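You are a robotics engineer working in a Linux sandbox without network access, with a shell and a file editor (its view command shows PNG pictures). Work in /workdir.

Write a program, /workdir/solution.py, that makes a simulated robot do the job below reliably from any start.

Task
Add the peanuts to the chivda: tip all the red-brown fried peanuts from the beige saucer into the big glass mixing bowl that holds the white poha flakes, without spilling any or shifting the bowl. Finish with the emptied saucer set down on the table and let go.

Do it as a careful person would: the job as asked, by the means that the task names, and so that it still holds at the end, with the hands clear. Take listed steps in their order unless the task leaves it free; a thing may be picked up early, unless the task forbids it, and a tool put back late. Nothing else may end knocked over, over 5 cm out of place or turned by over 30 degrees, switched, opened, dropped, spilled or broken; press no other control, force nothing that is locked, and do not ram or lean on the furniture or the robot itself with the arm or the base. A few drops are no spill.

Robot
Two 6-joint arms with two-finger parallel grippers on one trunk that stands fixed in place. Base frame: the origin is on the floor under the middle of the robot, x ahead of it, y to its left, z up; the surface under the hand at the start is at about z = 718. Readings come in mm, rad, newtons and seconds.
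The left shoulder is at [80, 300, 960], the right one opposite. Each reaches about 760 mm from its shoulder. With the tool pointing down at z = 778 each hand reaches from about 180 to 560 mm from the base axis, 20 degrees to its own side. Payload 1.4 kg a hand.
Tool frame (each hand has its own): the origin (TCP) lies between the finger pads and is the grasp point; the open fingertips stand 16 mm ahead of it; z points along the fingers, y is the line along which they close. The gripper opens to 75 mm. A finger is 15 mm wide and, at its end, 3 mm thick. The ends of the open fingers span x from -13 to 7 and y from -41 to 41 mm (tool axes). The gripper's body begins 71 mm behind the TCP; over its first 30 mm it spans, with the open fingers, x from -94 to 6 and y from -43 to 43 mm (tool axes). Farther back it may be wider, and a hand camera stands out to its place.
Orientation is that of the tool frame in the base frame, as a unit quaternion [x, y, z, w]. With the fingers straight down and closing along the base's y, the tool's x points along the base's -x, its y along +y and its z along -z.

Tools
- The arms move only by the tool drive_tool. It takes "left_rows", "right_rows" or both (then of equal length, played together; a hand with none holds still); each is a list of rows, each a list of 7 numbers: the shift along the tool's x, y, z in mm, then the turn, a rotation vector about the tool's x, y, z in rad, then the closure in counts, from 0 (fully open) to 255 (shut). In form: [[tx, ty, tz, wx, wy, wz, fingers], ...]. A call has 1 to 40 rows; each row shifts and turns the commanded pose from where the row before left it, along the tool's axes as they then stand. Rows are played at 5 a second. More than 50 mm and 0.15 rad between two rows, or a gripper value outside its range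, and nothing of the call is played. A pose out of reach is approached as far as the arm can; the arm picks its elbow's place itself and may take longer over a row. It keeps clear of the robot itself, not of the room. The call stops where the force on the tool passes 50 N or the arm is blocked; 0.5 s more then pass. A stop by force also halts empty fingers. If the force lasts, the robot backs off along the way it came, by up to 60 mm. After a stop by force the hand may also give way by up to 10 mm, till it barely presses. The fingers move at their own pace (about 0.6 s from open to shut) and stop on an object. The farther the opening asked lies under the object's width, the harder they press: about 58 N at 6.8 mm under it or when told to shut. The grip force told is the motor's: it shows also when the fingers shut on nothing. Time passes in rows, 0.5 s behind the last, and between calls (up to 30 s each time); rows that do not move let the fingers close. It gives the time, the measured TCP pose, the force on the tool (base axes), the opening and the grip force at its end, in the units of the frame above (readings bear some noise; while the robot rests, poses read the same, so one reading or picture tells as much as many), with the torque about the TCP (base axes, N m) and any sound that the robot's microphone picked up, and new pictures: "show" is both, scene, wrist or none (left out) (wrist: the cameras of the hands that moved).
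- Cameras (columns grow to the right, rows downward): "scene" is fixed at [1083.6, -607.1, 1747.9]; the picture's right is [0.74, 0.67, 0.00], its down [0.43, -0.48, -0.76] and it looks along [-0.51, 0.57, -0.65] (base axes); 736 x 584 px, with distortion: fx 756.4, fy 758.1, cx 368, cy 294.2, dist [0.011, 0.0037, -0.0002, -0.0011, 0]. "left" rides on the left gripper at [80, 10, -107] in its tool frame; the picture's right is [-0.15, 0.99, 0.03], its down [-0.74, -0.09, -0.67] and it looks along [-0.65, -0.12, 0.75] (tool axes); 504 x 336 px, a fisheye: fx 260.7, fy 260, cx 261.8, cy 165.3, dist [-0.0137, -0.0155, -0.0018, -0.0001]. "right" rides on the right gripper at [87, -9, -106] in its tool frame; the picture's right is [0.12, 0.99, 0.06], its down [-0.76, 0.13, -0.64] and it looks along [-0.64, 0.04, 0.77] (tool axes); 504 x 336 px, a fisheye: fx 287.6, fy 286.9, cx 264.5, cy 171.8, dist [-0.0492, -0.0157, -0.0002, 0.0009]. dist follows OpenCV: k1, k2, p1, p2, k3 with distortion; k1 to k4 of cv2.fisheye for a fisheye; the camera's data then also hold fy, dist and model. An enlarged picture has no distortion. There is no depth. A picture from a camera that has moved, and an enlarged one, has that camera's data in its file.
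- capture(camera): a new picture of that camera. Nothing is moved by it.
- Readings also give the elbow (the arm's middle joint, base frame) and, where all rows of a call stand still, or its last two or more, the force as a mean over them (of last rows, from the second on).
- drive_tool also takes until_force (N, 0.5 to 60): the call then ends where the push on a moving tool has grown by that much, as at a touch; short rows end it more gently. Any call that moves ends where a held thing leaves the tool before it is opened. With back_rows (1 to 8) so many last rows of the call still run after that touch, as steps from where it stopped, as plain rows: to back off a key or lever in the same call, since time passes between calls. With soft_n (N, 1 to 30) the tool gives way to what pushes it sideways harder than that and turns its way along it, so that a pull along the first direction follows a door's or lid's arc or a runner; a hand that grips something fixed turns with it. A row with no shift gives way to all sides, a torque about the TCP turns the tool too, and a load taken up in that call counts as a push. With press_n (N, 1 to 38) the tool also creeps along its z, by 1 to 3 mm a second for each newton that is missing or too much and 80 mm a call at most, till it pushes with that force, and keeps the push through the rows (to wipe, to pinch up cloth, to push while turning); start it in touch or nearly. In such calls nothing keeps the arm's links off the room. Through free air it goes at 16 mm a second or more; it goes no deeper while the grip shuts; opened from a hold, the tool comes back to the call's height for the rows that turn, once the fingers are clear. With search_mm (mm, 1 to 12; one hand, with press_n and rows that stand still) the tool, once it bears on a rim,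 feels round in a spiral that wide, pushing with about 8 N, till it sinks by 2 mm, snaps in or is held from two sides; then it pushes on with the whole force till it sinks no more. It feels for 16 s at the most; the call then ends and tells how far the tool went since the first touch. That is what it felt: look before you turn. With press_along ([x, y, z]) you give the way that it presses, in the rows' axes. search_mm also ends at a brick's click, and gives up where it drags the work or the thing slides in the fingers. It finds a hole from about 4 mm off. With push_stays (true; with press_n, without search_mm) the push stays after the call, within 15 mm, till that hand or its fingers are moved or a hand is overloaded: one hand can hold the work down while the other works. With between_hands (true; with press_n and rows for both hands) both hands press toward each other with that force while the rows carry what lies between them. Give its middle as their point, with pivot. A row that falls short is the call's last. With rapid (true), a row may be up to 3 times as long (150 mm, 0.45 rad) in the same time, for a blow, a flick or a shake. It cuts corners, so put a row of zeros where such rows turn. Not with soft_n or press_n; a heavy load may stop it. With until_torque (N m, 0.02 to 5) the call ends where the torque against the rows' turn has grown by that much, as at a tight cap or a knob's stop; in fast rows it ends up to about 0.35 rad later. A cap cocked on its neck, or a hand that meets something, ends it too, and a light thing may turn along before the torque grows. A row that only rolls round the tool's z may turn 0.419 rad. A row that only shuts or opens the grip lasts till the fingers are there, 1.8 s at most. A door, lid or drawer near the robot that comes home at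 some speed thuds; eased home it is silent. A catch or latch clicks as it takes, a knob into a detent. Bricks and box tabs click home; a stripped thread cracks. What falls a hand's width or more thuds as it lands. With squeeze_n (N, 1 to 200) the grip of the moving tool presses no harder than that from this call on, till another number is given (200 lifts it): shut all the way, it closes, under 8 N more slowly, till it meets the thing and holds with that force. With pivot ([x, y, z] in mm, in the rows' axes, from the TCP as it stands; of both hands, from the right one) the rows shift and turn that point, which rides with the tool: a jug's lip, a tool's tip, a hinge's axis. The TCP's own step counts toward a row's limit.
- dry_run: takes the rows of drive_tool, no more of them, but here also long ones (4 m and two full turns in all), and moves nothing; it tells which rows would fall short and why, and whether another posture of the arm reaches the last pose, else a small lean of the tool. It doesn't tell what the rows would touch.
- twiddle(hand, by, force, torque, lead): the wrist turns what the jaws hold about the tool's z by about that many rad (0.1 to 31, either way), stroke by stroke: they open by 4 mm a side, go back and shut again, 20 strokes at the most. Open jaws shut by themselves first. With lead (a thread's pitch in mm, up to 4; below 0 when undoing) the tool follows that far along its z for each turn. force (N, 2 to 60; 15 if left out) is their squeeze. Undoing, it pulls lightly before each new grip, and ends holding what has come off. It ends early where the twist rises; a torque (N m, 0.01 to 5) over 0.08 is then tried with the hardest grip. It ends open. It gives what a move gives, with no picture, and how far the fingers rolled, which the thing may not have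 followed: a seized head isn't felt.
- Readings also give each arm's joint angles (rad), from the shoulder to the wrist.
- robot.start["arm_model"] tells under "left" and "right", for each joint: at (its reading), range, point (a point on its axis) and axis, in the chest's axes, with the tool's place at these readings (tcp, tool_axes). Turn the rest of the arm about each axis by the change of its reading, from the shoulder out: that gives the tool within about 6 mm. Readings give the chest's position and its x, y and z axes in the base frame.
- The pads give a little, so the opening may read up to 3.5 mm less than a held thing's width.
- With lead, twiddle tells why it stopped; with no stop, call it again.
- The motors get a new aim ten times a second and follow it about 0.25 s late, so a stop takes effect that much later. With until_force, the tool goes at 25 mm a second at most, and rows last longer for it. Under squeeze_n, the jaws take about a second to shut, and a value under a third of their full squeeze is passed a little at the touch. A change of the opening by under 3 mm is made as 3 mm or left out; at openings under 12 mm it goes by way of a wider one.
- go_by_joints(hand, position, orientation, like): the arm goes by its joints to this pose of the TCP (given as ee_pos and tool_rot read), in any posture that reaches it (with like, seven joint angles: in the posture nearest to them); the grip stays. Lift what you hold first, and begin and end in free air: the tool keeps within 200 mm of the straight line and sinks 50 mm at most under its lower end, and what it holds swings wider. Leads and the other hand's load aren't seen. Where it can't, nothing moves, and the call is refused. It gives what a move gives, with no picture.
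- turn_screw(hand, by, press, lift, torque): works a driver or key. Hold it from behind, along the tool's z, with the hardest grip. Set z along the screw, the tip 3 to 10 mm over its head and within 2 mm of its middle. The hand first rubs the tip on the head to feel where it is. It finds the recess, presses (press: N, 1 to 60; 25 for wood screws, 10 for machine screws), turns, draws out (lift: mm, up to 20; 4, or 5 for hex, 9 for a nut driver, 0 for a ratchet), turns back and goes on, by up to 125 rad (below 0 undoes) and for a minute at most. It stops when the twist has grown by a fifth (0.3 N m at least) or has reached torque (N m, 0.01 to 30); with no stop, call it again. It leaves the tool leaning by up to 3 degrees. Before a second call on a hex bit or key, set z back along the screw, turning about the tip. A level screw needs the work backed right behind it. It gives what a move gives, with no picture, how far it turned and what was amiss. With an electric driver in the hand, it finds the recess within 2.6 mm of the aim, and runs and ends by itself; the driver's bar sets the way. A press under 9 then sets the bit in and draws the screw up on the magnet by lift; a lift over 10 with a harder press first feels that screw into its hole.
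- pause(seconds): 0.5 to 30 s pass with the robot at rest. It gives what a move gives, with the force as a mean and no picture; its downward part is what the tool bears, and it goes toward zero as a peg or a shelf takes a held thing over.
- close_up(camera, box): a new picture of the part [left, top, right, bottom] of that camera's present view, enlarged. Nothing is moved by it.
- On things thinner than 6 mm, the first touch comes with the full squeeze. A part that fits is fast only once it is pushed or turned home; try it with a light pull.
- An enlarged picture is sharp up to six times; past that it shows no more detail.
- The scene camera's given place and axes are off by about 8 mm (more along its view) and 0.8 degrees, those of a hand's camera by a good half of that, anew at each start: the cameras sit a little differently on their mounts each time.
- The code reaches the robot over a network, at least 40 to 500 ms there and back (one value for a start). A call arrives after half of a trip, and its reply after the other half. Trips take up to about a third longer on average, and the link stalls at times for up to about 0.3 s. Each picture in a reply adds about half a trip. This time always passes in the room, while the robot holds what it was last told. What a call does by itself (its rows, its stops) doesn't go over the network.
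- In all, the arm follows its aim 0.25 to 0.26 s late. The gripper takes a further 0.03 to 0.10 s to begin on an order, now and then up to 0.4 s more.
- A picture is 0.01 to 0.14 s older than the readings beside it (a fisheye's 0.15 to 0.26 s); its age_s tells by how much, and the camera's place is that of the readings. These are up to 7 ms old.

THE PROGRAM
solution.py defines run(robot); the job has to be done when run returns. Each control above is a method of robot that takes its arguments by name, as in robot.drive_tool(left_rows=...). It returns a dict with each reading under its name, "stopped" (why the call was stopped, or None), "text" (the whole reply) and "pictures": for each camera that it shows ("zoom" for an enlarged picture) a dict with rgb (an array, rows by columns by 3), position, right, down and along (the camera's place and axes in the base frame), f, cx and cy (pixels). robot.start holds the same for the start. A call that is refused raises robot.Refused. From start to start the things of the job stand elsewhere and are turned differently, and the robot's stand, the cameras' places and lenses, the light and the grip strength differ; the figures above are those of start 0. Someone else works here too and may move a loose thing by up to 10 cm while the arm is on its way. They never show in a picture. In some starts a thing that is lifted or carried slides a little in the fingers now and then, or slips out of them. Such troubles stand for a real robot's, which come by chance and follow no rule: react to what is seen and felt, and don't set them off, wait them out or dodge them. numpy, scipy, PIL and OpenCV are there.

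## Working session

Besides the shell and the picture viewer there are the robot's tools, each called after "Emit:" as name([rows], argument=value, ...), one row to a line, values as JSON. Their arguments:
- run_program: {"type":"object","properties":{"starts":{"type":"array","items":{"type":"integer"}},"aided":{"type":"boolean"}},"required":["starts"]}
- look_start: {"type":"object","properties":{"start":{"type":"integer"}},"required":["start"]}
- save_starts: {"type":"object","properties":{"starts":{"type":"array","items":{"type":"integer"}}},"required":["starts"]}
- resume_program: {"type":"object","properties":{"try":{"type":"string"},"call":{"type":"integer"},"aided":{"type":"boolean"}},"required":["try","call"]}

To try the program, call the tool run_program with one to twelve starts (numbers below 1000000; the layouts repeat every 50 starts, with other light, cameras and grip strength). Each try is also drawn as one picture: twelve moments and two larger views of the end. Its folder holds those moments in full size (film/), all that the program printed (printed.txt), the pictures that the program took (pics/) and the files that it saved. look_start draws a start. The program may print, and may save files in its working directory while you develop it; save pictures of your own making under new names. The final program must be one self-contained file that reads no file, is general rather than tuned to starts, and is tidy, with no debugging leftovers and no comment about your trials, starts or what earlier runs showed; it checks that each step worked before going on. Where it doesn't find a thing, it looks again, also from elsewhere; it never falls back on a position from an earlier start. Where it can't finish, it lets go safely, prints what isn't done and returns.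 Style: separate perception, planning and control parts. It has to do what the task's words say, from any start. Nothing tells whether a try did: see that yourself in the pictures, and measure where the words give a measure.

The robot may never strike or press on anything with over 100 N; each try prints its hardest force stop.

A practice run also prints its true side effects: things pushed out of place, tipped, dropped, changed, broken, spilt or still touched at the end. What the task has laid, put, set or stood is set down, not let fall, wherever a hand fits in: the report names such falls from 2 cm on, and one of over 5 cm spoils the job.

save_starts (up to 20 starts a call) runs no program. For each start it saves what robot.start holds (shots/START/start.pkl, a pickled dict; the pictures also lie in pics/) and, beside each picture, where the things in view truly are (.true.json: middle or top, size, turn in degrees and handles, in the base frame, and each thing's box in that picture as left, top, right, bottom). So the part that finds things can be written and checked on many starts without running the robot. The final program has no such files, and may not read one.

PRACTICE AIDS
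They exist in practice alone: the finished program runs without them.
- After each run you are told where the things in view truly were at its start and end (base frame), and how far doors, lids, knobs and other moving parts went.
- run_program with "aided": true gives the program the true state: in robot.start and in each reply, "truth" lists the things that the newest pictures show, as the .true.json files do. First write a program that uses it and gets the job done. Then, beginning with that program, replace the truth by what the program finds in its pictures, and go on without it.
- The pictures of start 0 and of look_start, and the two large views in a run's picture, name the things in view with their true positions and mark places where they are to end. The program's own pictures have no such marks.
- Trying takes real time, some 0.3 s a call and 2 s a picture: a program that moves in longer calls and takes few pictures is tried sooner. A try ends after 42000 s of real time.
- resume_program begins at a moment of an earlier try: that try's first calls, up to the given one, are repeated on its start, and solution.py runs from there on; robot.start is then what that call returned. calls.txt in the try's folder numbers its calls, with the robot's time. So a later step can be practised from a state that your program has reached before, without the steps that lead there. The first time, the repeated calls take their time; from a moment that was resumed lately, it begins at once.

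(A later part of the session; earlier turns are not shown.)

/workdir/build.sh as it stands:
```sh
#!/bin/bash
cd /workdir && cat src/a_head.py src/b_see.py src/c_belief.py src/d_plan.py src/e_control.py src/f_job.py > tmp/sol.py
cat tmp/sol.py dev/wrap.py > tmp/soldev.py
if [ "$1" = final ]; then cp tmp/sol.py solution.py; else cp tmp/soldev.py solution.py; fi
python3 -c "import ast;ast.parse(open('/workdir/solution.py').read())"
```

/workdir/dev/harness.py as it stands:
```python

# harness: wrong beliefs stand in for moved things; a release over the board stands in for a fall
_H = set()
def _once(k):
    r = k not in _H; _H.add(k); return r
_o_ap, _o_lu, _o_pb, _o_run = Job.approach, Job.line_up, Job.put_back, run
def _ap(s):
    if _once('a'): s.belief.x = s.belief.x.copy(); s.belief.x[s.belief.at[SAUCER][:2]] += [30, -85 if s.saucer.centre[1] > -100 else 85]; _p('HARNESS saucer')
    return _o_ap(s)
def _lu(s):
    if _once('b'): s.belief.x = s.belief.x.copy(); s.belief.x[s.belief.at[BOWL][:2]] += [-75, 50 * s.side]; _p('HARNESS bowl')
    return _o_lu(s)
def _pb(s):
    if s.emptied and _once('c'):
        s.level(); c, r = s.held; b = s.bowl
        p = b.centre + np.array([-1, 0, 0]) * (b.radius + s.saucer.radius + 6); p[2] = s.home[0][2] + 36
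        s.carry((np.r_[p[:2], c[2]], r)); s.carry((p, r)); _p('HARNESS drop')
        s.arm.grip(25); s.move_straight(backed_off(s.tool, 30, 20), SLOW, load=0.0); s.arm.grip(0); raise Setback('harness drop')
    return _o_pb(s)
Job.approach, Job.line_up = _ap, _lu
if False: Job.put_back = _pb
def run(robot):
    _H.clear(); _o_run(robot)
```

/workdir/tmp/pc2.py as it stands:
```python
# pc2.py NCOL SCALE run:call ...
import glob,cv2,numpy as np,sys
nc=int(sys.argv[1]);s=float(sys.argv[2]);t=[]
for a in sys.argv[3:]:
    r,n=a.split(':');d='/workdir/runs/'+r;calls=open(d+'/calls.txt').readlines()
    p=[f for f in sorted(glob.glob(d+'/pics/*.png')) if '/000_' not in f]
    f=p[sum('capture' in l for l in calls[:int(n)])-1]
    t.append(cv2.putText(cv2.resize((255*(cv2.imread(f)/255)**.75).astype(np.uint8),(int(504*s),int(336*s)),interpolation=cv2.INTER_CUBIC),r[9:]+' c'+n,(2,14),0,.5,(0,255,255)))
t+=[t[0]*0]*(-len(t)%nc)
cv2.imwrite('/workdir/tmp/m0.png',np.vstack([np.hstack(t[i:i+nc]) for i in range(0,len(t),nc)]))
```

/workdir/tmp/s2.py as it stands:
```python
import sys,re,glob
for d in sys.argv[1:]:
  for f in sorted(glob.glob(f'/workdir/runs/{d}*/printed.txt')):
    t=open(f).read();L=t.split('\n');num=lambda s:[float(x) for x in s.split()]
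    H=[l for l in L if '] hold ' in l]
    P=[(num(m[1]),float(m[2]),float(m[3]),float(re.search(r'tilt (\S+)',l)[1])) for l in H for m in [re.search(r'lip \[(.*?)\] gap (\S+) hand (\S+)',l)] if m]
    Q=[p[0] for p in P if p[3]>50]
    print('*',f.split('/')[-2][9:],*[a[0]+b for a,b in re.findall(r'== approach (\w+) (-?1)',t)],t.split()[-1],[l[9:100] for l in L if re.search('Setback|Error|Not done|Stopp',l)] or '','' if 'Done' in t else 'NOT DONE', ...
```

Emit:
run_program(starts=[307,309,314,303,305], aided=true)

```text
start 307: the program ran to its end; ended at 196 s after 89 calls; force stops 0; side effects: none; picture: runs/071_start307/film.png
truly, at the start (base frame, mm): saucer of fried peanuts middle [334.0, 61.0, 749.0], turned 11.0 degrees; glass mixing bowl middle [645.0, 145.0, 800.0], turned -6.0 degrees; teaspoon middle [525.0, -341.0, 742.0], turned 5.0 degrees; saucer of chana dal middle [520.0, 419.0, 746.0], turned -107.0 degrees; spoon middle [575.0, -267.0, 744.0], turned -5.0 degrees; napkin middle [570.0, -486.0, 737.0], its own corners [[471.0, -391.0, 736.0], [471.0, -397.0, 737.0], [478.0, -395.0, 738.0], [481.0, -392.0, 739.0]], 26% lying open; steel snack bowl middle [447.0, 559.0, 756.0], turned -148.0 degrees; flowered plate middle [604.0, -123.0, 747.0], turned -61.0 degrees; salt cup middle [680.0, -337.0, 746.0], turned -90.0 degrees; round wooden board middle [644.0, 140.0, 748.0], turned -89.0 degrees; openwork place mat middle [665.0, 143.0, 736.0], turned -89.0 degrees; steel snack bowl middle [597.0, 564.0, 756.0], turned -69.0 degrees; artificial fir tree middle [758.0, 295.0, 814.0], turned -89.0 degrees; chilli cup middle [777.0, -192.0, 746.0], turned -108.0 degrees; kitchen scale tare button middle [429.0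, 694.0, 754.0], slid to -0.0 (shut 0.0, open 2.0); turmeric cup middle [798.0, -388.0, 746.0], turned -54.0 degrees
truly, at the end (base frame, mm): saucer of fried peanuts middle [332.0, 59.0, 749.0], turned 18.0 degrees; glass mixing bowl middle [645.0, 145.0, 800.0], turned -6.0 degrees; steel snack bowl middle [447.0, 559.0, 756.0], turned -148.0 degrees; teaspoon middle [525.0, -341.0, 742.0], turned 5.0 degrees; saucer of chana dal middle [520.0, 419.0, 746.0], turned -107.0 degrees; spoon middle [575.0, -267.0, 744.0], turned -5.0 degrees
truly, parts that move: kitchen scale tare button slides from 0 (shut) to 2 (open) mm: -0 at the start, -0 to -0 on the way, -0 at the end
                                                                                                                                                                                                                                                                                                                                                                                                                                                                                                                                                                                                                                                                                                                                                                                                                                                                                                                                                                                                                                                                                                                                                                                                                                                                                                                                                                                                                                                                                                                                                                                                                                                                                                                                                                         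                                                                                                                                                                                                                                                                                                                                                                                                                                                                                                                                                                                                                                                                                                                                                                                                                 end 195.7

start 309: the program ran to its end; ended at 170 s after 80 calls; force stops 0; side effects: none; picture: runs/071_start309/film.png
truly, at the start (base frame, mm): saucer of fried peanuts middle [384.0, -10.0, 810.0], turned 167.0 degrees; glass mixing bowl middle [808.0, 204.0, 865.0], turned 45.0 degrees; teaspoon middle [600.0, -273.0, 803.0], turned -26.0 degrees; spoon middle [610.0, -178.0, 805.0], turned -49.0 degrees; napkin middle [626.0, -443.0, 798.0], its own corners [[533.0, -329.0, 796.0], [532.0, -335.0, 798.0], [540.0, -334.0, 799.0], [544.0, -331.0, 800.0]], 26% lying open; salt cup middle [746.0, -290.0, 807.0], turned -110.0 degrees; saucer of chana dal middle [705.0, 527.0, 807.0], turned -105.0 degrees; flowered plate middle [711.0, -62.0, 808.0], turned -68.0 degrees; round wooden board middle [788.0, 212.0, 809.0], turned -96.0 degrees; openwork place mat middle [810.0, 212.0, 797.0], turned -96.0 degrees; turmeric cup middle [833.0, -351.0, 807.0], turned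 -106.0 degrees
truly, at the end (base frame, mm): saucer of fried peanuts middle [378.0, -6.0, 810.0], turned 168.0 degrees; glass mixing bowl middle [808.0, 204.0, 865.0], turned 45.0 degrees; teaspoon middle [600.0, -273.0, 803.0], turned -26.0 degrees; napkin middle [626.0, -443.0, 798.0], its own corners [[533.0, -329.0, 796.0], [532.0, -335.0, 798.0], [540.0, -334.0, 799.0], [544.0, -331.0, 800.0]], 26% lying open; spoon middle [610.0, -178.0, 805.0], turned -49.0 degrees
                                                                                                                                                                                                                                                                                                                                                                                                                                                                                                                                                                                                                                                                                                                                                                                                                                                                                                                                                                                                                                                                                                                                                                                                                                                                                                                                                                                                                                                                                                                                                                                                                                                                                                                                                                                                                                                                                                                                                                                            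                                                                                                                                                                                                                                                                                                                                                                                                                                                                                                                                                                                              end 170.2

start 314: the program ran to its end; ended at 234 s after 128 calls; force stops 0; side effects: spilled 2 ml, and the words allow no drop; something was spilt; picture: runs/071_start314/film.png
truly, at the start (base frame, mm): saucer of fried peanuts middle [302.0, -230.0, 803.0], turned -165.0 degrees; glass mixing bowl middle [714.0, 61.0, 858.0], turned -73.0 degrees; spoon middle [529.0, -337.0, 797.0], turned 0.0 degrees; saucer of chana dal middle [556.0, 406.0, 800.0], turned -35.0 degrees; teaspoon middle [586.0, -423.0, 795.0], turned -14.0 degrees; flowered plate middle [624.0, -183.0, 801.0], turned -65.0 degrees; steel snack bowl middle [540.0, 554.0, 810.0], turned -92.0 degrees; napkin middle [557.0, -571.0, 790.0], its own corners [[458.0, -460.0, 789.0], [457.0, -467.0, 790.0], [465.0, -465.0, 791.0], [469.0, -463.0, 793.0]], 26% lying open; salt cup middle [714.0, -363.0, 800.0], turned -86.0 degrees; round wooden board middle [688.0, 97.0, 801.0], turned -93.0 degrees; openwork place mat middle [710.0, 98.0, 789.0], turned -93.0 degrees; turmeric cup middle [737.0, -474.0, 800.0], turned -130.0 degrees; chilli cup middle [795.0, -272.0, 800.0], turned -99.0 degrees; artificial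 spider plant middle [790.0, -127.0, 894.0], turned -93.0 degrees; kitchen scale tare button middle [557.0, 686.0, 808.0], slid to -0.0 (shut 0.0, open 2.0); artificial fir tree middle [823.0, 254.0, 875.0], turned -93.0 degrees
truly, at the end (base frame, mm): saucer of fried peanuts middle [341.0, -161.0, 803.0], turned 178.0 degrees; glass mixing bowl middle [714.0, 61.0, 858.0], turned -73.0 degrees; napkin middle [557.0, -571.0, 790.0], its own corners [[458.0, -460.0, 789.0], [457.0, -467.0, 790.0], [465.0, -465.0, 791.0], [469.0, -463.0, 793.0]], 26% lying open; spoon middle [529.0, -337.0, 797.0], turned 0.0 degrees
truly, parts that move: kitchen scale tare button slides from 0 (shut) to 2 (open) mm: -0 at the start, -0 to -0 on the way, -0 at the end
                                                                                                                                                                                                                                                                                                                                                                                                                                                                                                                                                                                                                                                                                                                                                                                                                                                                                                                                                                                                                                                                                                                                                                                                                                                                                                                                                                                                                                                                                                                                                                                                                                                                                          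                                                                                                                                                                                                                                                                                                                                                                                                                                                                                                                                                                                                                                                                                                                                                                                                                                                                                                end 234.0

start 303: the program ran to its end; ended at 200 s after 88 calls; force stops 0; side effects: none; picture: runs/071_start303/film.png
truly, at the start (base frame, mm): saucer of fried peanuts middle [419.0, -180.0, 741.0], turned -52.0 degrees; glass mixing bowl middle [709.0, 58.0, 791.0], turned -4.0 degrees; saucer of chana dal middle [552.0, 365.0, 738.0], turned -127.0 degrees; spoon middle [577.0, -325.0, 735.0], turned -14.0 degrees; teaspoon middle [573.0, -386.0, 734.0], turned -19.0 degrees; steel snack bowl middle [543.0, 511.0, 747.0], turned -124.0 degrees; flowered plate middle [665.0, -170.0, 739.0], turned -60.0 degrees; salt cup middle [712.0, -322.0, 738.0], turned -86.0 degrees; napkin middle [633.0, -531.0, 729.0], its own corners [[534.0, -437.0, 728.0], [534.0, -443.0, 729.0], [541.0, -441.0, 730.0], [544.0, -438.0, 731.0]], 26% lying open; kitchen scale tare button middle [519.0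, 641.0, 745.0], slid to -0.0 (shut 0.0, open 2.0); steel snack bowl middle [693.0, 515.0, 747.0], turned -113.0 degrees; round wooden board middle [702.0, 93.0, 739.0], turned -88.0 degrees; openwork place mat middle [723.0, 96.0, 728.0], turned -88.0 degrees; turmeric cup middle [761.0, -477.0, 738.0], turned -101.0 degrees; chilli cup middle [811.0, -318.0, 738.0], turned -106.0 degrees; artificial fir tree middle [815.0, 248.0, 807.0], turned -88.0 degrees
truly, at the end (base frame, mm): saucer of fried peanuts middle [414.0, -184.0, 741.0], turned -53.0 degrees; glass mixing bowl middle [709.0, 58.0, 791.0], turned -4.0 degrees; saucer of chana dal middle [552.0, 365.0, 738.0], turned -127.0 degrees
truly, parts that move: kitchen scale tare button slides from 0 (shut) to 2 (open) mm: -0 at the start, -0 to -0 on the way, -0 at the end
                                                                                                                                                                                                                                                                                                                                                                                                                                                                                                                                                                                                                                                                                                                                                                                                                                                                                                                                                                                                                                                                                                                                                                                                                                                                                                                                                                                                                                                                                                                                                                                                       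                                                                                                                                                                                                                                                                                                                                                                                                                                                                                                                                                                                                                                                                                                                                                                                                                                                                                                                                                                                   end 199.9

start 305: the program ran to its end; ended at 176 s after 92 calls; force stops 0; side effects: none; picture: runs/071_start305/film.png
truly, at the start (base frame, mm): saucer of fried peanuts middle [378.0, -117.0, 712.0], turned -140.0 degrees; glass mixing bowl middle [720.0, 155.0, 760.0], turned -89.0 degrees; steel snack bowl middle [499.0, 523.0, 718.0], turned -100.0 degrees; teaspoon middle [613.0, -339.0, 705.0], turned 2.0 degrees; saucer of chana dal middle [609.0, 439.0, 709.0], turned -56.0 degrees; spoon middle [638.0, -241.0, 707.0], turned -29.0 degrees; napkin middle [688.0, -454.0, 700.0], its own corners [[584.0, -372.0, 699.0], [585.0, -378.0, 700.0], [591.0, -375.0, 701.0], [594.0, -372.0, 702.0]], 26% lying open; round wooden board middle [701.0, 154.0, 710.0], turned -83.0 degrees; steel snack bowl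 middle [618.0, 573.0, 718.0], turned -79.0 degrees; flowered plate middle [688.0, -103.0, 709.0], turned -55.0 degrees; openwork place mat middle [721.0, 159.0, 699.0], turned -83.0 degrees; kitchen scale tare button middle [496.0, 652.0, 716.0], slid to -0.0 (shut 0.0, open 2.0); artificial fir tree middle [796.0, 313.0, 775.0], turned -83.0 degrees; salt cup middle [787.0, -314.0, 709.0], turned -123.0 degrees
truly, at the end (base frame, mm): saucer of fried peanuts middle [378.0, -105.0, 712.0], turned -135.0 degrees; glass mixing bowl middle [720.0, 155.0, 760.0], turned -89.0 degrees
truly, parts that move: kitchen scale tare button slides from 0 (shut) to 2 (open) mm: -0 at the start, -0 to -0 on the way, -0 at the end
                                                                                                                                                                                                                                                                                                                                                                                                                                                                                                                                                                                                                                                                                                                                                                                                                                                                                                                                                                                                                                                                                                                                                                                                                                                                                                                                                                                                                                                                                                                                                                                                                                                                                                                             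                                                                                                                                                                                                                                                                                                                                                                                                                                                                                                                                                                                                                                                                                                                                                                                                                                                             end 176.1
```

```bash
cd /workdir && python3 tmp/s2.py 071; awk '/== approach/{p=1} p{print} /== line_up/{exit}' runs/071_start314/printed.txt | grep -v "grip 15\|grip 0.0" | sed 's/dq \[[^]]*\] q \[[^]]*\]//' | cut -c1-150
```

```text
* 303 r1 r1 199.9 ['the saucer is no longer where it was', 'the bowl is no longer where it was']  A 0.0 0.0 seat 5.2 5.0 3.8 | b -4 -4 -5 -5 -5 -5 -5 -7 -5 -5 -5 -5 -10 -10 | gap 27 51 lip [-11.0, 2.0, 22.0]
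* 305 l-1 l-1 176.1 ['the saucer is no longer where it was', 'the bowl is no longer where it was']  A 0.0 0.0 seat 5.2 4.9 4.3 | b -2 -2 -7 -4 -7 -7 -7 -7 -4 -6 -8 -8 -6 -6 | gap 25 50 lip [-8.0, -11.0, -2.0]
* 307 r1 r1 195.7 ['the saucer is no longer where it was', 'the bowl is no longer where it was']  A 0.0 0.0 seat 4.5 5.2 3.8 | b -5 -7 -16 -17 -16 -22 -22 -18 -18 -18 -20 -20 -22 -22 | gap 19 55 lip [-8.0, 12.0, 11.0]
* 309 l-1 l-1 170.2 ['the saucer is no longer where it was', 'the bowl is no longer where it was']  A 0.0 0.0 seat 5.3 4.2 | b 1 -4 -4 -3 -3 -3 -4 -3 -5 -5 -5 -4 -5 -5 | gap 23 40 lip [-13.0, -7.0, 3.0]
* 314 l-1 l-1 l-1 234.0 ['the saucer is no longer where it was', 'the left arm was stopped: stopped in row 13 (left hand): the held thing left the tool; the ']  A 0.0 0.0 seat 4.7 5.6 4.0 4.5 3.9 | b -1 -1 -1 -2 -2 -2 -2 -2 -1 -1 -1 -1 -0 -0 -1 | gap 29 54 lip [-14.0, -3.0, 5.0]
[  9  19.6] == approach left -1 zero [ 0.   0.3  0.3  1.1 -1.8 -1.3] cam [ 0.6 -4.8  1. ] F [ 0.1 -4.6 -2.3  0.4 -2.1  0.4]
[ 11  26.0] move l err [ 1.4 -1.4  1.6]  W 2.40 f [2.2, -2.7, 0.0] op 15.2
[ 12  28.0] move l err [ 0.9 -0.6  4.1]  W 2.40 f [-0.7, -0.1, 0.9] op 15.2
[ 13  28.0] sees saucer left True [ 309.  -233.9  812.1] r 74.1 [ 7.  -3.9 -5.9] (0.82 1.00 d0 s481.0) (0.82 1.00 d60 s4.2) (0.85 0.98 d0 s594.4) (0.8
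Setback: the saucer is no longer where it was
[ 13  28.0] == let_go left -1 zero [ 0.   0.6  0.3  0.7 -1.7 -1.6] cam [ 0.6 -4.8  1. ] F [ 0.4 -2.6 -0.4  0.5 -1.3  0.2]
[ 15  33.0] move l err [-0.  -0.5 -1.1]  W 2.40 f [3.2, -2.7, 0.1] op 15.2
[ 16  35.0] move l err [ 0.1  1.  -1.6]  W 2.40 f [-2.1, -0.4, -3.0] op 15.2
[ 17  36.4] grip 75.0 74.8 0.0
[ 17  36.4] == prepare left -1 zero [ 0.   0.6  0.3  0.7 -1.7 -1.6] cam [ 0.6 -4.8  1. ] F [ 0.4 -4.5  0.7 -1.8 -0.5 -0.7]
[ 17  36.4] == survey left -1 zero [ 0.   0.6  0.3  0.7 -1.7 -1.6] cam [ 0.6 -4.8  1. ] F [ 0.4 -4.5  0.7 -1.8 -0.5 -0.7]
[ 18  36.4] sees bowl scene True [716.4  63.1 898.1] r 89.5 [ 2.4  2.1 -4.9] (0.97 0.97 d0 s2.0) (0.97 0.97 d60 s1.9)
[ 18  36.4] sees saucer scene True [ 302.3 -230.4  811. ] r 74.0 [ 0.3 -0.4 -7. ] (1.00 1.00 d0 s3.1) (1.00 1.00 d60 s1.7)
[ 19  36.4] sees bowl scene True [716.5  62.5 896.5] r 89.5 [ 2.5  1.5 -6.5] (0.97 0.97 d0 s1.9) (0.97 0.97 d60 s1.9)
[ 19  36.4] sees saucer scene True [ 302.4 -230.3  811.1] r 74.0 [ 0.4 -0.3 -6.9] (1.00 1.00 d0 s1.7) (1.00 1.00 d60 s1.7)
[ 20  40.7] move l err [-0.4 -0.1  3.7]  W 2.40 f [-0.2, 0.1, 1.0] op 74.8
[ 21  40.7] sees bowl left True [716.6  62.6 896.8] r 89.6 [ 2.6  1.6 -6.2] (0.97 0.97 d0 s0.7) (0.97 0.97 d60 s0.4)
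[ 22  45.3] move l err [-0.4  1.  -0.2]  W 2.40 f [0.3, -0.7, 2.7] op 74.8
[ 23  45.3] sees saucer left True [ 301.5 -231.2  810.7] r 74.1 [-0.5 -1.2 -7.3] (1.00 1.00 d0 s0.9) (1.00 1.00 d60 s0.8)
[ 23  45.3] == approach left -1 zero [ 0.1  0.7  1.3 -0.1 -1.3 -0.9] cam [ 0.5 -4.6  0.6] F [ 0.5 -4.9  4.6 -5.2 -0.5 -0.1]
[ 25  51.3] move l err [ 0.3 -0.3 -1.1]  W 2.40 f [2.6, -2.9, 0.1] op 14.6
[ 26  53.1] move l err [-0.2 -0.5  2.9]  W 2.40 f [-0.7, 0.8, 1.3] op 14.6
[ 27  53.1] sees saucer left True [ 303.2 -228.6  812.5] r 73.7 [ 1.2  1.4 -5.5] (0.88 1.00 d0 s5.8) (0.88 1.00 d60 s2.6)
[ 28  57.0] move l err [1.  0.2 3.9]  W 2.40 f [-2.2, 2.0, 2.4] op 14.6
[ 29  57.0] sees saucer left True [ 303.  -227.7  812.6] r 73.6 [ 1.   2.3 -5.4] (0.88 1.00 d0 s4.3) (0.88 1.00 d60 s2.3)
[ 30  58.8] move l err [ 1.3 -0.8  2.2]  W 2.40 f [-0.9, 1.5, 1.2] op 14.6
[ 31  58.8] sees saucer left True [ 302.9 -227.7  811.9] r 73.6 [ 0.9  2.3 -6.1] (0.88 1.00 d0 s1.5) (0.88 1.00 d60 s1.1)
[ 32  60.3] move l err [-0.8  1.  -0.4]  W 2.40 f [0.4, 0.2, 0.9] op 14.6
[ 33  60.3] sees saucer left True [ 302.9 -227.6  811.7] r 73.6 [ 0.9  2.4 -6.3] (0.86 1.00 d0 s0.6) (0.86 1.00 d60 s0.4)
[ 34  63.1] move l err [-1.3  1.8 -0.8]  W 2.40 f [-2.5, 2.8, 1.7] op 14.6
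[ 35  63.1] sees saucer left True [ 302.4 -228.3  810.3] r 73.7 [ 0.4  1.7 -7.7] (0.81 0.97 d0 s2.8) (0.81 0.97 d60 s2.3)
[ 36  64.6] move l err [-1.1 -0.2  0.6]  W 2.40 f [-2.6, 4.0, 1.4] op 14.6
[ 37  64.6] sees saucer left True [ 302.1 -228.6  809.3] r 73.8 [ 0.1  1.4 -8.7] (0.83 0.99 d0 s1.8) (0.83 0.99 d60 s1.5)
[ 39  67.8] seat 4.7 step -4.1 off -2.2
[ 41  69.0] sees saucer left True [ 299.1 -230.7  808.6] r 73.9 [ 1.1  1.3 -9.4] (0.84 1.00 d0 s2.5) (0.84 1.00 d60 s1.1)
[ 42  71.4] move l err [-1.1  0.5 -0.6]  W 2.40 f [-5.2, 5.0, 1.8] op 14.7
[ 43  71.4] sees saucer left True [ 299.2 -230.9  808. ] r 73.9 [  1.2   1.1 -10. ] (0.83 1.00 d0 s0.9) (0.83 1.00 d60 s0.7)
[ 44  72.9] move l err [-0.  -0.6  0.3]  W 2.40 f [-3.1, 1.1, 1.5] op 14.7
[ 45  72.9] sees saucer left True [ 299.2 -231.   807.6] r 73.9 [  1.2   1.  -10.4] (0.82 0.99 d0 s0.5) (0.82 0.99 d60 s0.5)
[ 47  76.0] seat 5.6 step 9.4 off -8.2
[ 49  77.1] sees saucer left True [ 298.2 -230.9  807.3] r 74.0 [  0.2   1.1 -10.7] (0.83 0.99 d0 s1.0) (0.83 0.99 d60 s0.8)
[ 50  80.5] move l err [ 0.   0.5 -0.2]  W 2.40 f [-4.8, 3.6, 1.8] op 15.6
[ 51  80.5] sees saucer left True [ 298.  -231.3  807.1] r 74.0 [  0.    0.7 -10.9] (0.84 1.00 d0 s0.5) (0.84 1.00 d60 s0.2)
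[ 53  83.7] seat 4.0 step 0.0 off 1.2
[ 54  83.7] hold bite [-0.9  2.1] cx -5.1 rot [ 2.7  0.2 -0.2] op 4.0 tilt 2.7 true 3 err [-0.8 -0.1 -9.9] 
[ 55  86.7] move l err [ 0.4 -0.  -1.5]  W 2.40 f [2.7, -2.9, -2.7] op 4.0
[ 56  88.9] move l err [-0.4  1.6 -6. ]  W 2.15 f [-0.4, 0.9, -4.2] op 4.0
[ 57  88.9] hold bite [-0.9  2.1] cx -5.1 rot [ 2.7  0.2 -0.2] op 4.0 tilt 0.4 true 0 err [-2.6 -1.8 -7.6] 
[ 57  88.9] HARNESS bowl
[ 57  88.9] == line_up left -1 zero [-0.1  0.6  1.3  0.3 -1.4 -2.6] cam [ 0.7 -5.1  0.8] F [ 0.4  0.6 -6.2  3.1  0.6  0.2]
```

```bash
cd /workdir && awk '/HARNESS bowl/{p=1} p{print; n++} n>22{exit}' runs/071_start314/printed.txt | grep -v "grip 15\|grip 0.0" | sed 's/dq \[[^]]*\] q \[[^]]*\]//' | cut -c1-170; sed -n 58p runs/071_start314/calls.txt | cut -c1-200; grep "hold\|Setb" runs/071_start307/printed.txt | cut -c1-170; grep -n "hold" runs/070_start314/printed.txt | head -4 | cut -c1-150
```

```text
[ 57  88.9] HARNESS bowl
[ 57  88.9] == line_up left -1 zero [-0.1  0.6  1.3  0.3 -1.4 -2.6] cam [ 0.7 -5.1  0.8] F [ 0.4  0.6 -6.2  3.1  0.6  0.2]
Setback: the left arm was stopped: stopped in row 13 (left hand): the held thing left the tool; the commanded pose is now the measured one
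[ 58  92.3] == let_go left -1 zero [-0.1  0.6  1.3  0.3 -1.4 -2.6] cam [ 0.7 -5.1  0.8] F [ 0.4  0.6 -6.2  3.1  0.6  0.2]
[ 60  97.3] move l err [-0.7 -2.3 -1.3]  W 2.15 f [1.9, -2.3, -0.2] op 15.0
[ 61  99.2] move l err [-1.6  3.   5.7]  W 2.15 f [-5.7, 3.2, -2.7] op 15.0
[ 62 100.6] grip 75.0 74.6 0.0
[ 62 100.6] == prepare left -1 zero [-0.1  0.6  1.3  0.3 -1.4 -2.6] cam [ 0.7 -5.1  0.8] F [ 1.5  3.3 -8.   4.6 -1.   3.2]
[ 62 100.6] == survey left -1 zero [-0.1  0.6  1.3  0.3 -1.4 -2.6] cam [ 0.7 -5.1  0.8] F [ 1.5  3.3 -8.   4.6 -1.   3.2]
[ 63 100.6] sees bowl scene True [716.9  65.5 895.2] r 89.4 [ 2.9  4.5 -7.8] (0.96 0.96 d0 s4261.3) (0.96 0.96 d60 s4.2)
[ 63 100.6] sees saucer scene True [ 341.4 -153.6  808.3] r 74.0 [ 1.4  2.4 -9.7] (0.99 0.99 d0 s13781.2) (0.99 0.99 d60 s2.9)
[ 64 103.7] move r err [-1.9 -0.2 -1.1]  W 2.40 f [1.1, -1.9, 2.7] op 75.0
[ 65 103.7] sees bowl scene True [716.9  65.5 895.3] r 89.3 [ 2.9  4.5 -7.7] (0.97 0.97 d0 s1.9) (0.97 0.97 d60 s1.9)
[ 65 103.7] sees saucer scene True [ 341.4 -153.6  808.5] r 74.0 [ 1.4  2.4 -9.5] (0.98 0.98 d0 s0.8) (0.98 0.98 d60 s0.8)
[ 66 107.4] move l err [-0.   2.1 -4.9]  W 2.15 f [3.2, -1.5, 3.3] op 74.6
[ 67 107.4] sees bowl left True [717.   65.8 895.9] r 89.3 [ 3.   4.8 -7.1] (0.93 0.93 d0 s1.4) (0.93 0.93 d60 s1.2)
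[ 68 111.9] move l err [-0.3  0.6  3.8]  W 2.15 f [-0.6, 1.1, 0.7] op 74.6
[ 69 111.9] sees saucer left True [ 340.3 -155.2  807.7] r 74.1 [  0.3   0.8 -10.3] (0.98 1.00 d0 s0.3) (0.98 1.00 d60 s0.1)
[ 69 111.9] == approach left -1 zero [-0.2  0.6  1.3  0.2 -1.4 -2.7] cam [ 0.7 -5.2  0.9] F [ 0.5 -0.9 -0.8 -3.1 -2.  -0.3]
[ 71 119.5] move l err [ 1.3 -1.2 -0.9]  W 2.15 f [3.1, -2.7, -0.2] op 14.7
[ 72 121.3] move l err [ 0.7 -0.   2.4]  W 2.15 f [1.2, 0.0, 2.4] op 14.7
58 92.3 s drive_tool
Setback: the saucer is no longer where it was
[ 50  91.0] hold bite [-4.7  2.3] cx -7.1 rot [-3.5  0.5  0.5] op 3.8 tilt 2.9 true 2 err [-18.5  16.1  -6.6] 
[ 53  97.2] hold bite [-7.1  2.5] cx -6.4 rot [-3.2  0.5  0.5] op 3.8 tilt 0.9 true 1 err [-17.3  14.8  -4.8] 
[ 55 105.0] hold bite [-15.7   2. ] cx -2.9 rot [6.2 2.  1.8] op 3.1 tilt 9.4 true 10 err [-15.    9.9   0. ] lip [40. 43. 41.] gap 19 hand 59
Setback: the bowl is no longer where it was
[ 58 109.4] hold bite [-17.3   1.6] cx -4.3 rot [6.8 1.7 1.5] op 3.1 tilt 1.0 true 2 err [-10.6   7.8   2.7] lip [ 35. -15.  58.] gap 30 hand 55
[ 60 113.2] hold bite [-16.4   0.4] cx -3.0 rot [7.  1.  0.7] op 3.1 tilt 20.6 true 20 err [-11.5   7.4   2. ] lip [11.  4. 41.] gap 36 hand 68
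[ 62 117.2] hold bite [-21.6  -0.8] cx -4.7 rot [ 5.9  0.3 -0.1] op 3.1 tilt 40.2 true 39 err [-5.6  6.1 -0.3] lip [-7.  6. 32.] gap 38 hand 86
[ 64 119.9] hold bite [-21.6  -0.9] cx -4.7 rot [ 5.9  0.3 -0.1] op 3.1 tilt 40.3 true 39 err [-4.9  5.7  0.1] lip [-7.  9. 29.] gap 34 hand 85
[ 66 125.4] hold bite [-18.1  -0. ] cx -2.5 rot [3.7 0.9 0.6] op 3.1 tilt 58.3 true 57 err [-9.1  7.3  3. ] lip [-8. 12. 11.] gap 30 hand 80
[ 68 130.3] hold bite [-18.4   0.6] cx -2.7 rot [2.1 1.2 0.9] op 3.1 tilt 73.9 true 73 err [-9.1  8.7  5. ] lip [-10.   8.   3.] gap 29 hand 80
[ 70 135.3] hold bite [-18.1   0.9] cx -2.6 rot [-0.   1.5  1.3] op 3.1 tilt 89.0 true 88 err [-10.8   9.7   5.9] lip [-6.  5.  5.] gap 35 hand 84
[ 72 140.4] hold bite [-20.1   1.2] cx -1.8 rot [-2.1  1.8  1.6] op 3.1 tilt 103.8 true 103 err [-10.2  12.6   5.2] lip [-5.  6. 10.] gap 38 hand 98
[ 74 145.4] hold bite [-19.6   1.9] cx 0.8 rot [-3.7  4.1  3.9] op 3.1 tilt 117.0 true 116 err [-13.   12.9   5.1] lip [ 0. 10. 13.] gap 36 hand 102
[ 78 161.8] hold bite [-22.4   1.2] cx 6.5 rot [1.4 6.6 5.9] op 3.1 tilt 6.5 true 8 err [-7.1  8.3 -1.7] 
[ 80 169.3] hold bite [-22.2   1. ] cx 11.3 rot [3.8 9.8 8.9] op 2.8 tilt 4.8 true 6 err [-16.3  10.9  -3.4] 
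61:[ 52  70.2] hold bite [0.4 2.2] cx -5.1 rot [ 2.9  0.5 -0.5] op 4.2 tilt 3.1  
64:[ 55  75.5] hold bite [1.2 1.9] cx -5.7 rot [ 3.1  0.7 -0.7] op 4.2 tilt 1.0  
67:[ 58  85.1] hold bite [-4.2  2.4] cx -4.6 rot [ 2.6  1.3 -1.2] op 3.9 tilt 0.9  
70:[ 60  88.4] hold bite [-2.   1.9] cx -3.9 rot [ 3.   1.  -0.9] op 3.9 tilt 20.0  
```

View /workdir/runs/071_start314/film.png

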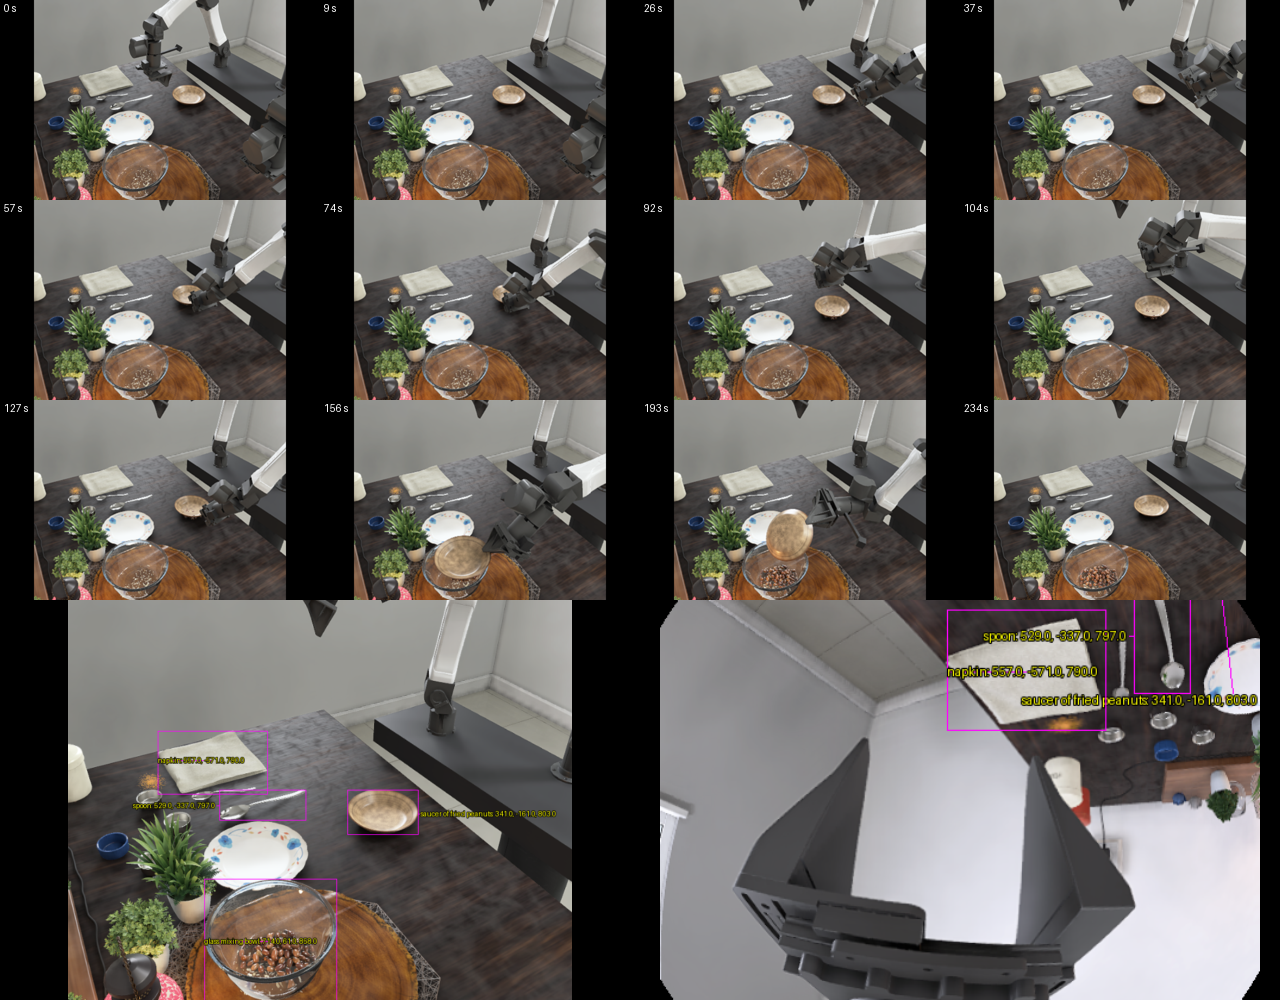

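```bash
cd /workdir && cat tmp/rp.py; python3 tmp/rp.py 071_start314 58 200; cut -c1-200 solution.py | head -20
```

```text
# rp.py RUN CALL SQUEEZE: a program that sets the squeeze and repeats that call
import pickle,sys
log=pickle.load(open(f'/workdir/runs/{sys.argv[1]}/log.pkl','rb'));kw=log[int(sys.argv[2])][1];k=[k for k in kw if 'rows' in k][0];h=k[:-5]
open('/workdir/solution.py','w').write(f'''def run(robot):
    r=robot.drive_tool({k}=[[0]*6+[255]],squeeze_n={sys.argv[3]},show='wrist');print(r['{h}_opening'],r['{h}_gripper_force'])
    r=robot.drive_tool(show='wrist',**{kw!r});print(r['{h}_opening'],r['{h}_gripper_force'],r['stopped'],[l for l in r['text'].split('\\n') if 'sound' in l or 'heard' in l])
    robot.pause(seconds=1)
''')
print(len(kw[k]), log[int(sys.argv[2])][2]['text'][:900])
40 t: 92.3
left_ee_pos: [353.1, -149.3, 959.3]
left_tool_rot: [0.114, 0.908, -0.403, -0.014]
left_contact_force: [-0.8, 0.6, -2.2]
left_ft_torque: [-0.07, -0.03, -0.1]
left_opening: 0.0
left_gripper_force: 39.9
left_joint angles: [0.759, 0.747, 0.0, 1.129, 0.71, 0.916, 0.703]
left_elbow: [204.0, 162.8, 1154.1]
right_ee_pos: [208.7, -555.8, 1103.5]
right_tool_rot: [0.485, 0.839, -0.121, 0.215]
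right_contact_force: [1.0, -0.2, -1.0]
right_ft_torque: [-0.01, 0.03, -0.02]
right_opening: 75.0
right_gripper_force: 0.0
right_joint angles: [-1.047, -0.099, 0.0, 1.447, 1.295, 1.566, 0.002]
right_elbow: [57.2, -295.0, 1222.9]
left joints allow a turn about the tool's z of: [2.793, -1.222]
chest position: [-0.1, 0.2, 960.0]
chest axes: [[1.0, 0.0, 0.0], [0.0, 1.0, 0.0], [0.0, 0.0, 1.0]]
stopped in row 13 (left hand): the held thing left the tool; the commanded pose is now the measured one
def run(robot):
    r=robot.drive_tool(left_rows=[[0]*6+[255]],squeeze_n=200,show='wrist');print(r['left_opening'],r['left_gripper_force'])
    r=robot.drive_tool(show='wrist',**{'left_rows': [[1.0447734362405172, 3.5563191260071276, 1.686038829875878, -0.0003903907975380574, 0.003206771348320772, -0.003724674976229692, 255.0], [-0.179372
    robot.pause(seconds=1)
```

Emit:
resume_program(try="071_start314", call=57, aided=true)

```text
start 314: the program ran to its end; ended at 96 s after 3 calls; force stops 0; side effects: spilled 2 ml, and the words allow no drop; something was spilt; picture: runs/072_start314/film.png
truly, at the start (base frame, mm): saucer of fried peanuts middle [302.0, -230.0, 803.0], turned -165.0 degrees; glass mixing bowl middle [714.0, 61.0, 858.0], turned -73.0 degrees; spoon middle [529.0, -337.0, 797.0], turned 0.0 degrees; saucer of chana dal middle [556.0, 406.0, 800.0], turned -35.0 degrees; teaspoon middle [586.0, -423.0, 795.0], turned -14.0 degrees; flowered plate middle [624.0, -183.0, 801.0], turned -65.0 degrees; steel snack bowl middle [540.0, 554.0, 810.0], turned -92.0 degrees; napkin middle [557.0, -571.0, 790.0], its own corners [[458.0, -460.0, 789.0], [457.0, -467.0, 790.0], [465.0, -465.0, 791.0], [469.0, -463.0, 793.0]],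 26% lying open; salt cup middle [714.0, -363.0, 800.0], turned -86.0 degrees; round wooden board middle [688.0, 97.0, 801.0], turned -93.0 degrees; openwork place mat middle [710.0, 98.0, 789.0], turned -93.0 degrees; turmeric cup middle [737.0, -474.0, 800.0], turned -130.0 degrees; chilli cup middle [795.0, -272.0, 800.0], turned -99.0 degrees; artificial spider plant middle [790.0, -127.0, 894.0], turned -93.0 degrees; kitchen scale tare button middle [557.0, 686.0, 808.0], slid to -0.0 (shut 0.0, open 2.0); artificial fir tree middle [823.0, 254.0, 875.0], turned -93.0 degrees
truly, at the end (base frame, mm): saucer of fried peanuts middle [343.0, -152.0, 803.0], turned 178.0 degrees; glass mixing bowl middle [714.0, 61.0, 858.0], turned -73.0 degrees; flowered plate middle [624.0, -183.0, 801.0], turned -65.0 degrees; spoon middle [529.0, -337.0, 797.0], turned 0.0 degrees; teaspoon middle [586.0, -423.0, 795.0], turned -14.0 degrees; artificial spider plant middle [790.0, -127.0, 894.0], turned -93.0 degrees; round wooden board middle [688.0, 97.0, 801.0], turned -93.0 degrees; salt cup middle [714.0, -363.0, 800.0], turned -86.0 degrees
truly, parts that move: kitchen scale tare button slides from 0 (shut) to 2 (open) mm: -0 at the start, -0 to -0 on the way, -0 at the end
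3.9 52.2
0.0 40.1 stopped in row 13 (left hand): the held thing left the tool; the commanded pose is now the measured one []
```

```bash
cd /workdir && python3 tmp/rp.py 071_start307 54 200 | head -7
```

```text
28 t: 105.0
left_ee_pos: [335.8, 400.6, 1101.0]
left_tool_rot: [-0.173, 0.955, 0.045, 0.238]
left_contact_force: [1.0, 0.3, -2.2]
left_ft_torque: [0.0, -0.02, 0.05]
left_opening: 74.9
left_gripper_force: 0.1
```

Emit:
resume_program(try="071_start307", call=53, aided=true)

```text
start 307: the program ran to its end; ended at 108 s after 3 calls; force stops 0; side effects: peanut plate is still touched; picture: runs/073_start307/film.png
truly, at the start (base frame, mm): saucer of fried peanuts middle [334.0, 61.0, 749.0], turned 11.0 degrees; glass mixing bowl middle [645.0, 145.0, 800.0], turned -6.0 degrees; teaspoon middle [525.0, -341.0, 742.0], turned 5.0 degrees; saucer of chana dal middle [520.0, 419.0, 746.0], turned -107.0 degrees; spoon middle [575.0, -267.0, 744.0], turned -5.0 degrees; napkin middle [570.0, -486.0, 737.0], its own corners [[471.0, -391.0, 736.0], [471.0, -397.0, 737.0], [478.0, -395.0, 738.0], [481.0, -392.0, 739.0]], 26% lying open; steel snack bowl middle [447.0, 559.0, 756.0], turned -148.0 degrees; flowered plate middle [604.0, -123.0, 747.0], turned -61.0 degrees; salt cup middle [680.0, -337.0, 746.0], turned -90.0 degrees; round wooden board middle [644.0, 140.0, 748.0], turned -89.0 degrees; openwork place mat middle [665.0, 143.0, 736.0], turned -89.0 degrees; steel snack bowl middle [597.0, 564.0, 756.0], turned -69.0 degrees; artificial fir tree middle [758.0, 295.0, 814.0], turned -89.0 degrees; chilli cup middle [777.0, -192.0, 746.0], turned -108.0 degrees; kitchen scale tare button middle [429.0, 694.0, 754.0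], slid to -0.0 (shut 0.0, open 2.0); turmeric cup middle [798.0, -388.0, 746.0], turned -54.0 degrees
truly, at the end (base frame, mm): saucer of fried peanuts middle [596.0, 166.0, 883.0], turned -31.0 degrees; glass mixing bowl middle [645.0, 145.0, 800.0], turned -6.0 degrees; round wooden board middle [644.0, 140.0, 748.0], turned -89.0 degrees; openwork place mat middle [665.0, 143.0, 736.0], turned -89.0 degrees; artificial spider plant middle [754.0, -59.0, 829.0], turned -89.0 degrees; flowered plate middle [604.0, -123.0, 747.0], turned -61.0 degrees; artificial fir tree middle [758.0, 295.0, 814.0], turned -89.0 degrees; artificial parsley plant middle [825.0, 11.0, 809.0], turned -89.0 degrees; mosaic lantern middle [848.0, 118.0, 828.0], turned -89.0 degrees; artificial boxwood plant middle [839.0, 236.0, 806.0], turned -89.0 degrees; saucer of chana dal middle [520.0, 419.0, 746.0], turned -107.0 degrees; steel snack bowl middle [447.0, 559.0, 756.0], turned -148.0 degrees; tiny artificial herb plant middle [935.0, 85.0, 795.0], turned -89.0 degrees; chilli cup middle [777.0, -192.0, 746.0], turned -108.0 degrees; spoon middle [575.0, -267.0, 744.0], turned -5.0 degrees
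truly, parts that move: kitchen scale tare button slides from 0 (shut) to 2 (open) mm: -0 at the start, -0 to -0 on the way, -0 at the end
3.5 55.2
2.8 55.5 None []
```

```bash
cd /workdir && python3 tmp/pc2.py 3 0.85 071_start307:47 071_start307:53 071_start307:55 && cp tmp/m0.png tmp/m1.png && ls runs/073_start307/pics/*.png && grep "sees saucer\|hold" runs/070_start307/printed.txt | cut -c1-90 | sed -n 4,9p && python3 - <<'E'
import cv2,glob,numpy as np
a=cv2.imread('/workdir/tmp/m1.png');fs=sorted(glob.glob('/workdir/runs/073_start307/pics/*right.png'))[-2:]
f0=sorted(glob.glob('/workdir/runs/070_start307/pics/*right.png'))[5]
b=np.hstack([cv2.resize((255*(cv2.imread(f)/255)**.75).astype(np.uint8),(a.shape[1]//3,a.shape[0])) for f in [f0]+fs])
cv2.imwrite('/workdir/tmp/m0.png',np.vstack([a,b]))
E
```

```text
runs/073_start307/pics/069_right.png
runs/073_start307/pics/070_right.png
runs/073_start307/pics/071_right.png
[ 11  24.7] sees saucer right True [318.   70.  759.1] r 69.2  (0.89 1.00 d0 s0.9) (0.89 1
[ 13  29.4] sees saucer right True [318.   70.3 759.4] r 69.1  (0.87 1.00 d0 s1.4) (0.87 1
[ 15  31.7] sees saucer right True [317.9  70.4 759.1] r 69.1  (0.83 0.96 d0 s0.2) (0.83 0
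[ 17  35.3] sees saucer right True [317.2  71.  758.2] r 69.3  (0.81 0.98 d0 s2.4) (0.81 0
[ 20  39.5] hold bite [-1.3  2.5] cx -4.2 rot [-2.   0.8  0.8] op 3.8 tilt 2.3  
[ 23  45.6] hold bite [-1.3  2.5] cx -4.2 rot [-2.   0.8  0.8] op 3.8 tilt 0.6  
```

View /workdir/tmp/m0.png

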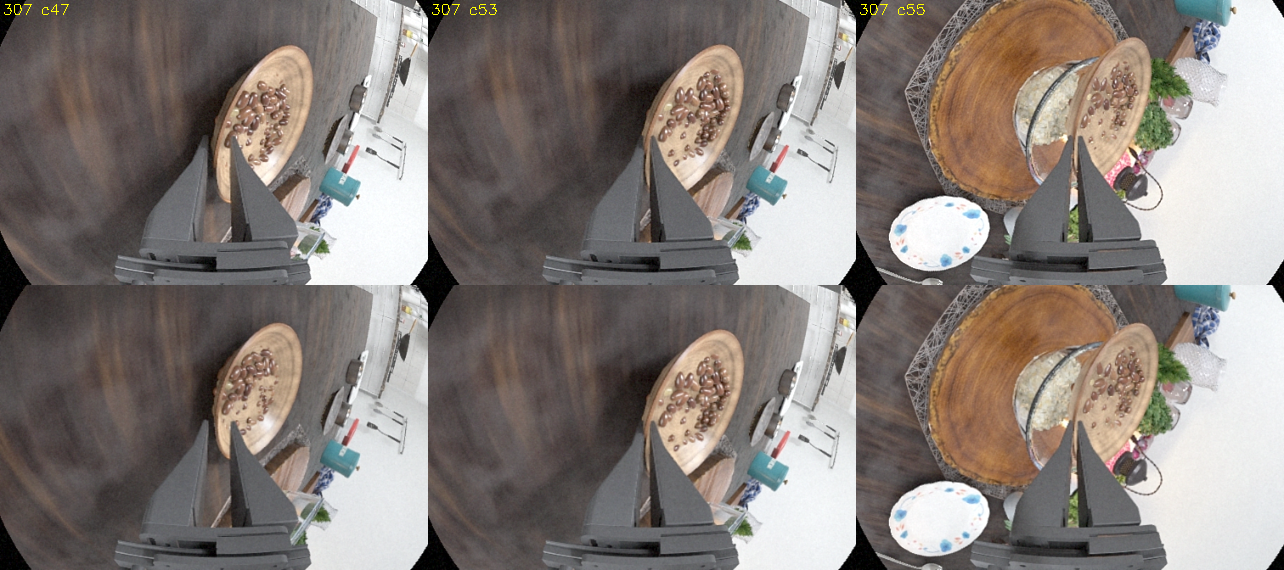

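```bash
cd /workdir && ./build.sh && sed -e 's/^Job.approach, Job.line_up = _ap, _lu//' -e 's/^if False: //' dev/harness.py | cat tmp/soldev.py - > solution.py
```

```text
(no output)
```

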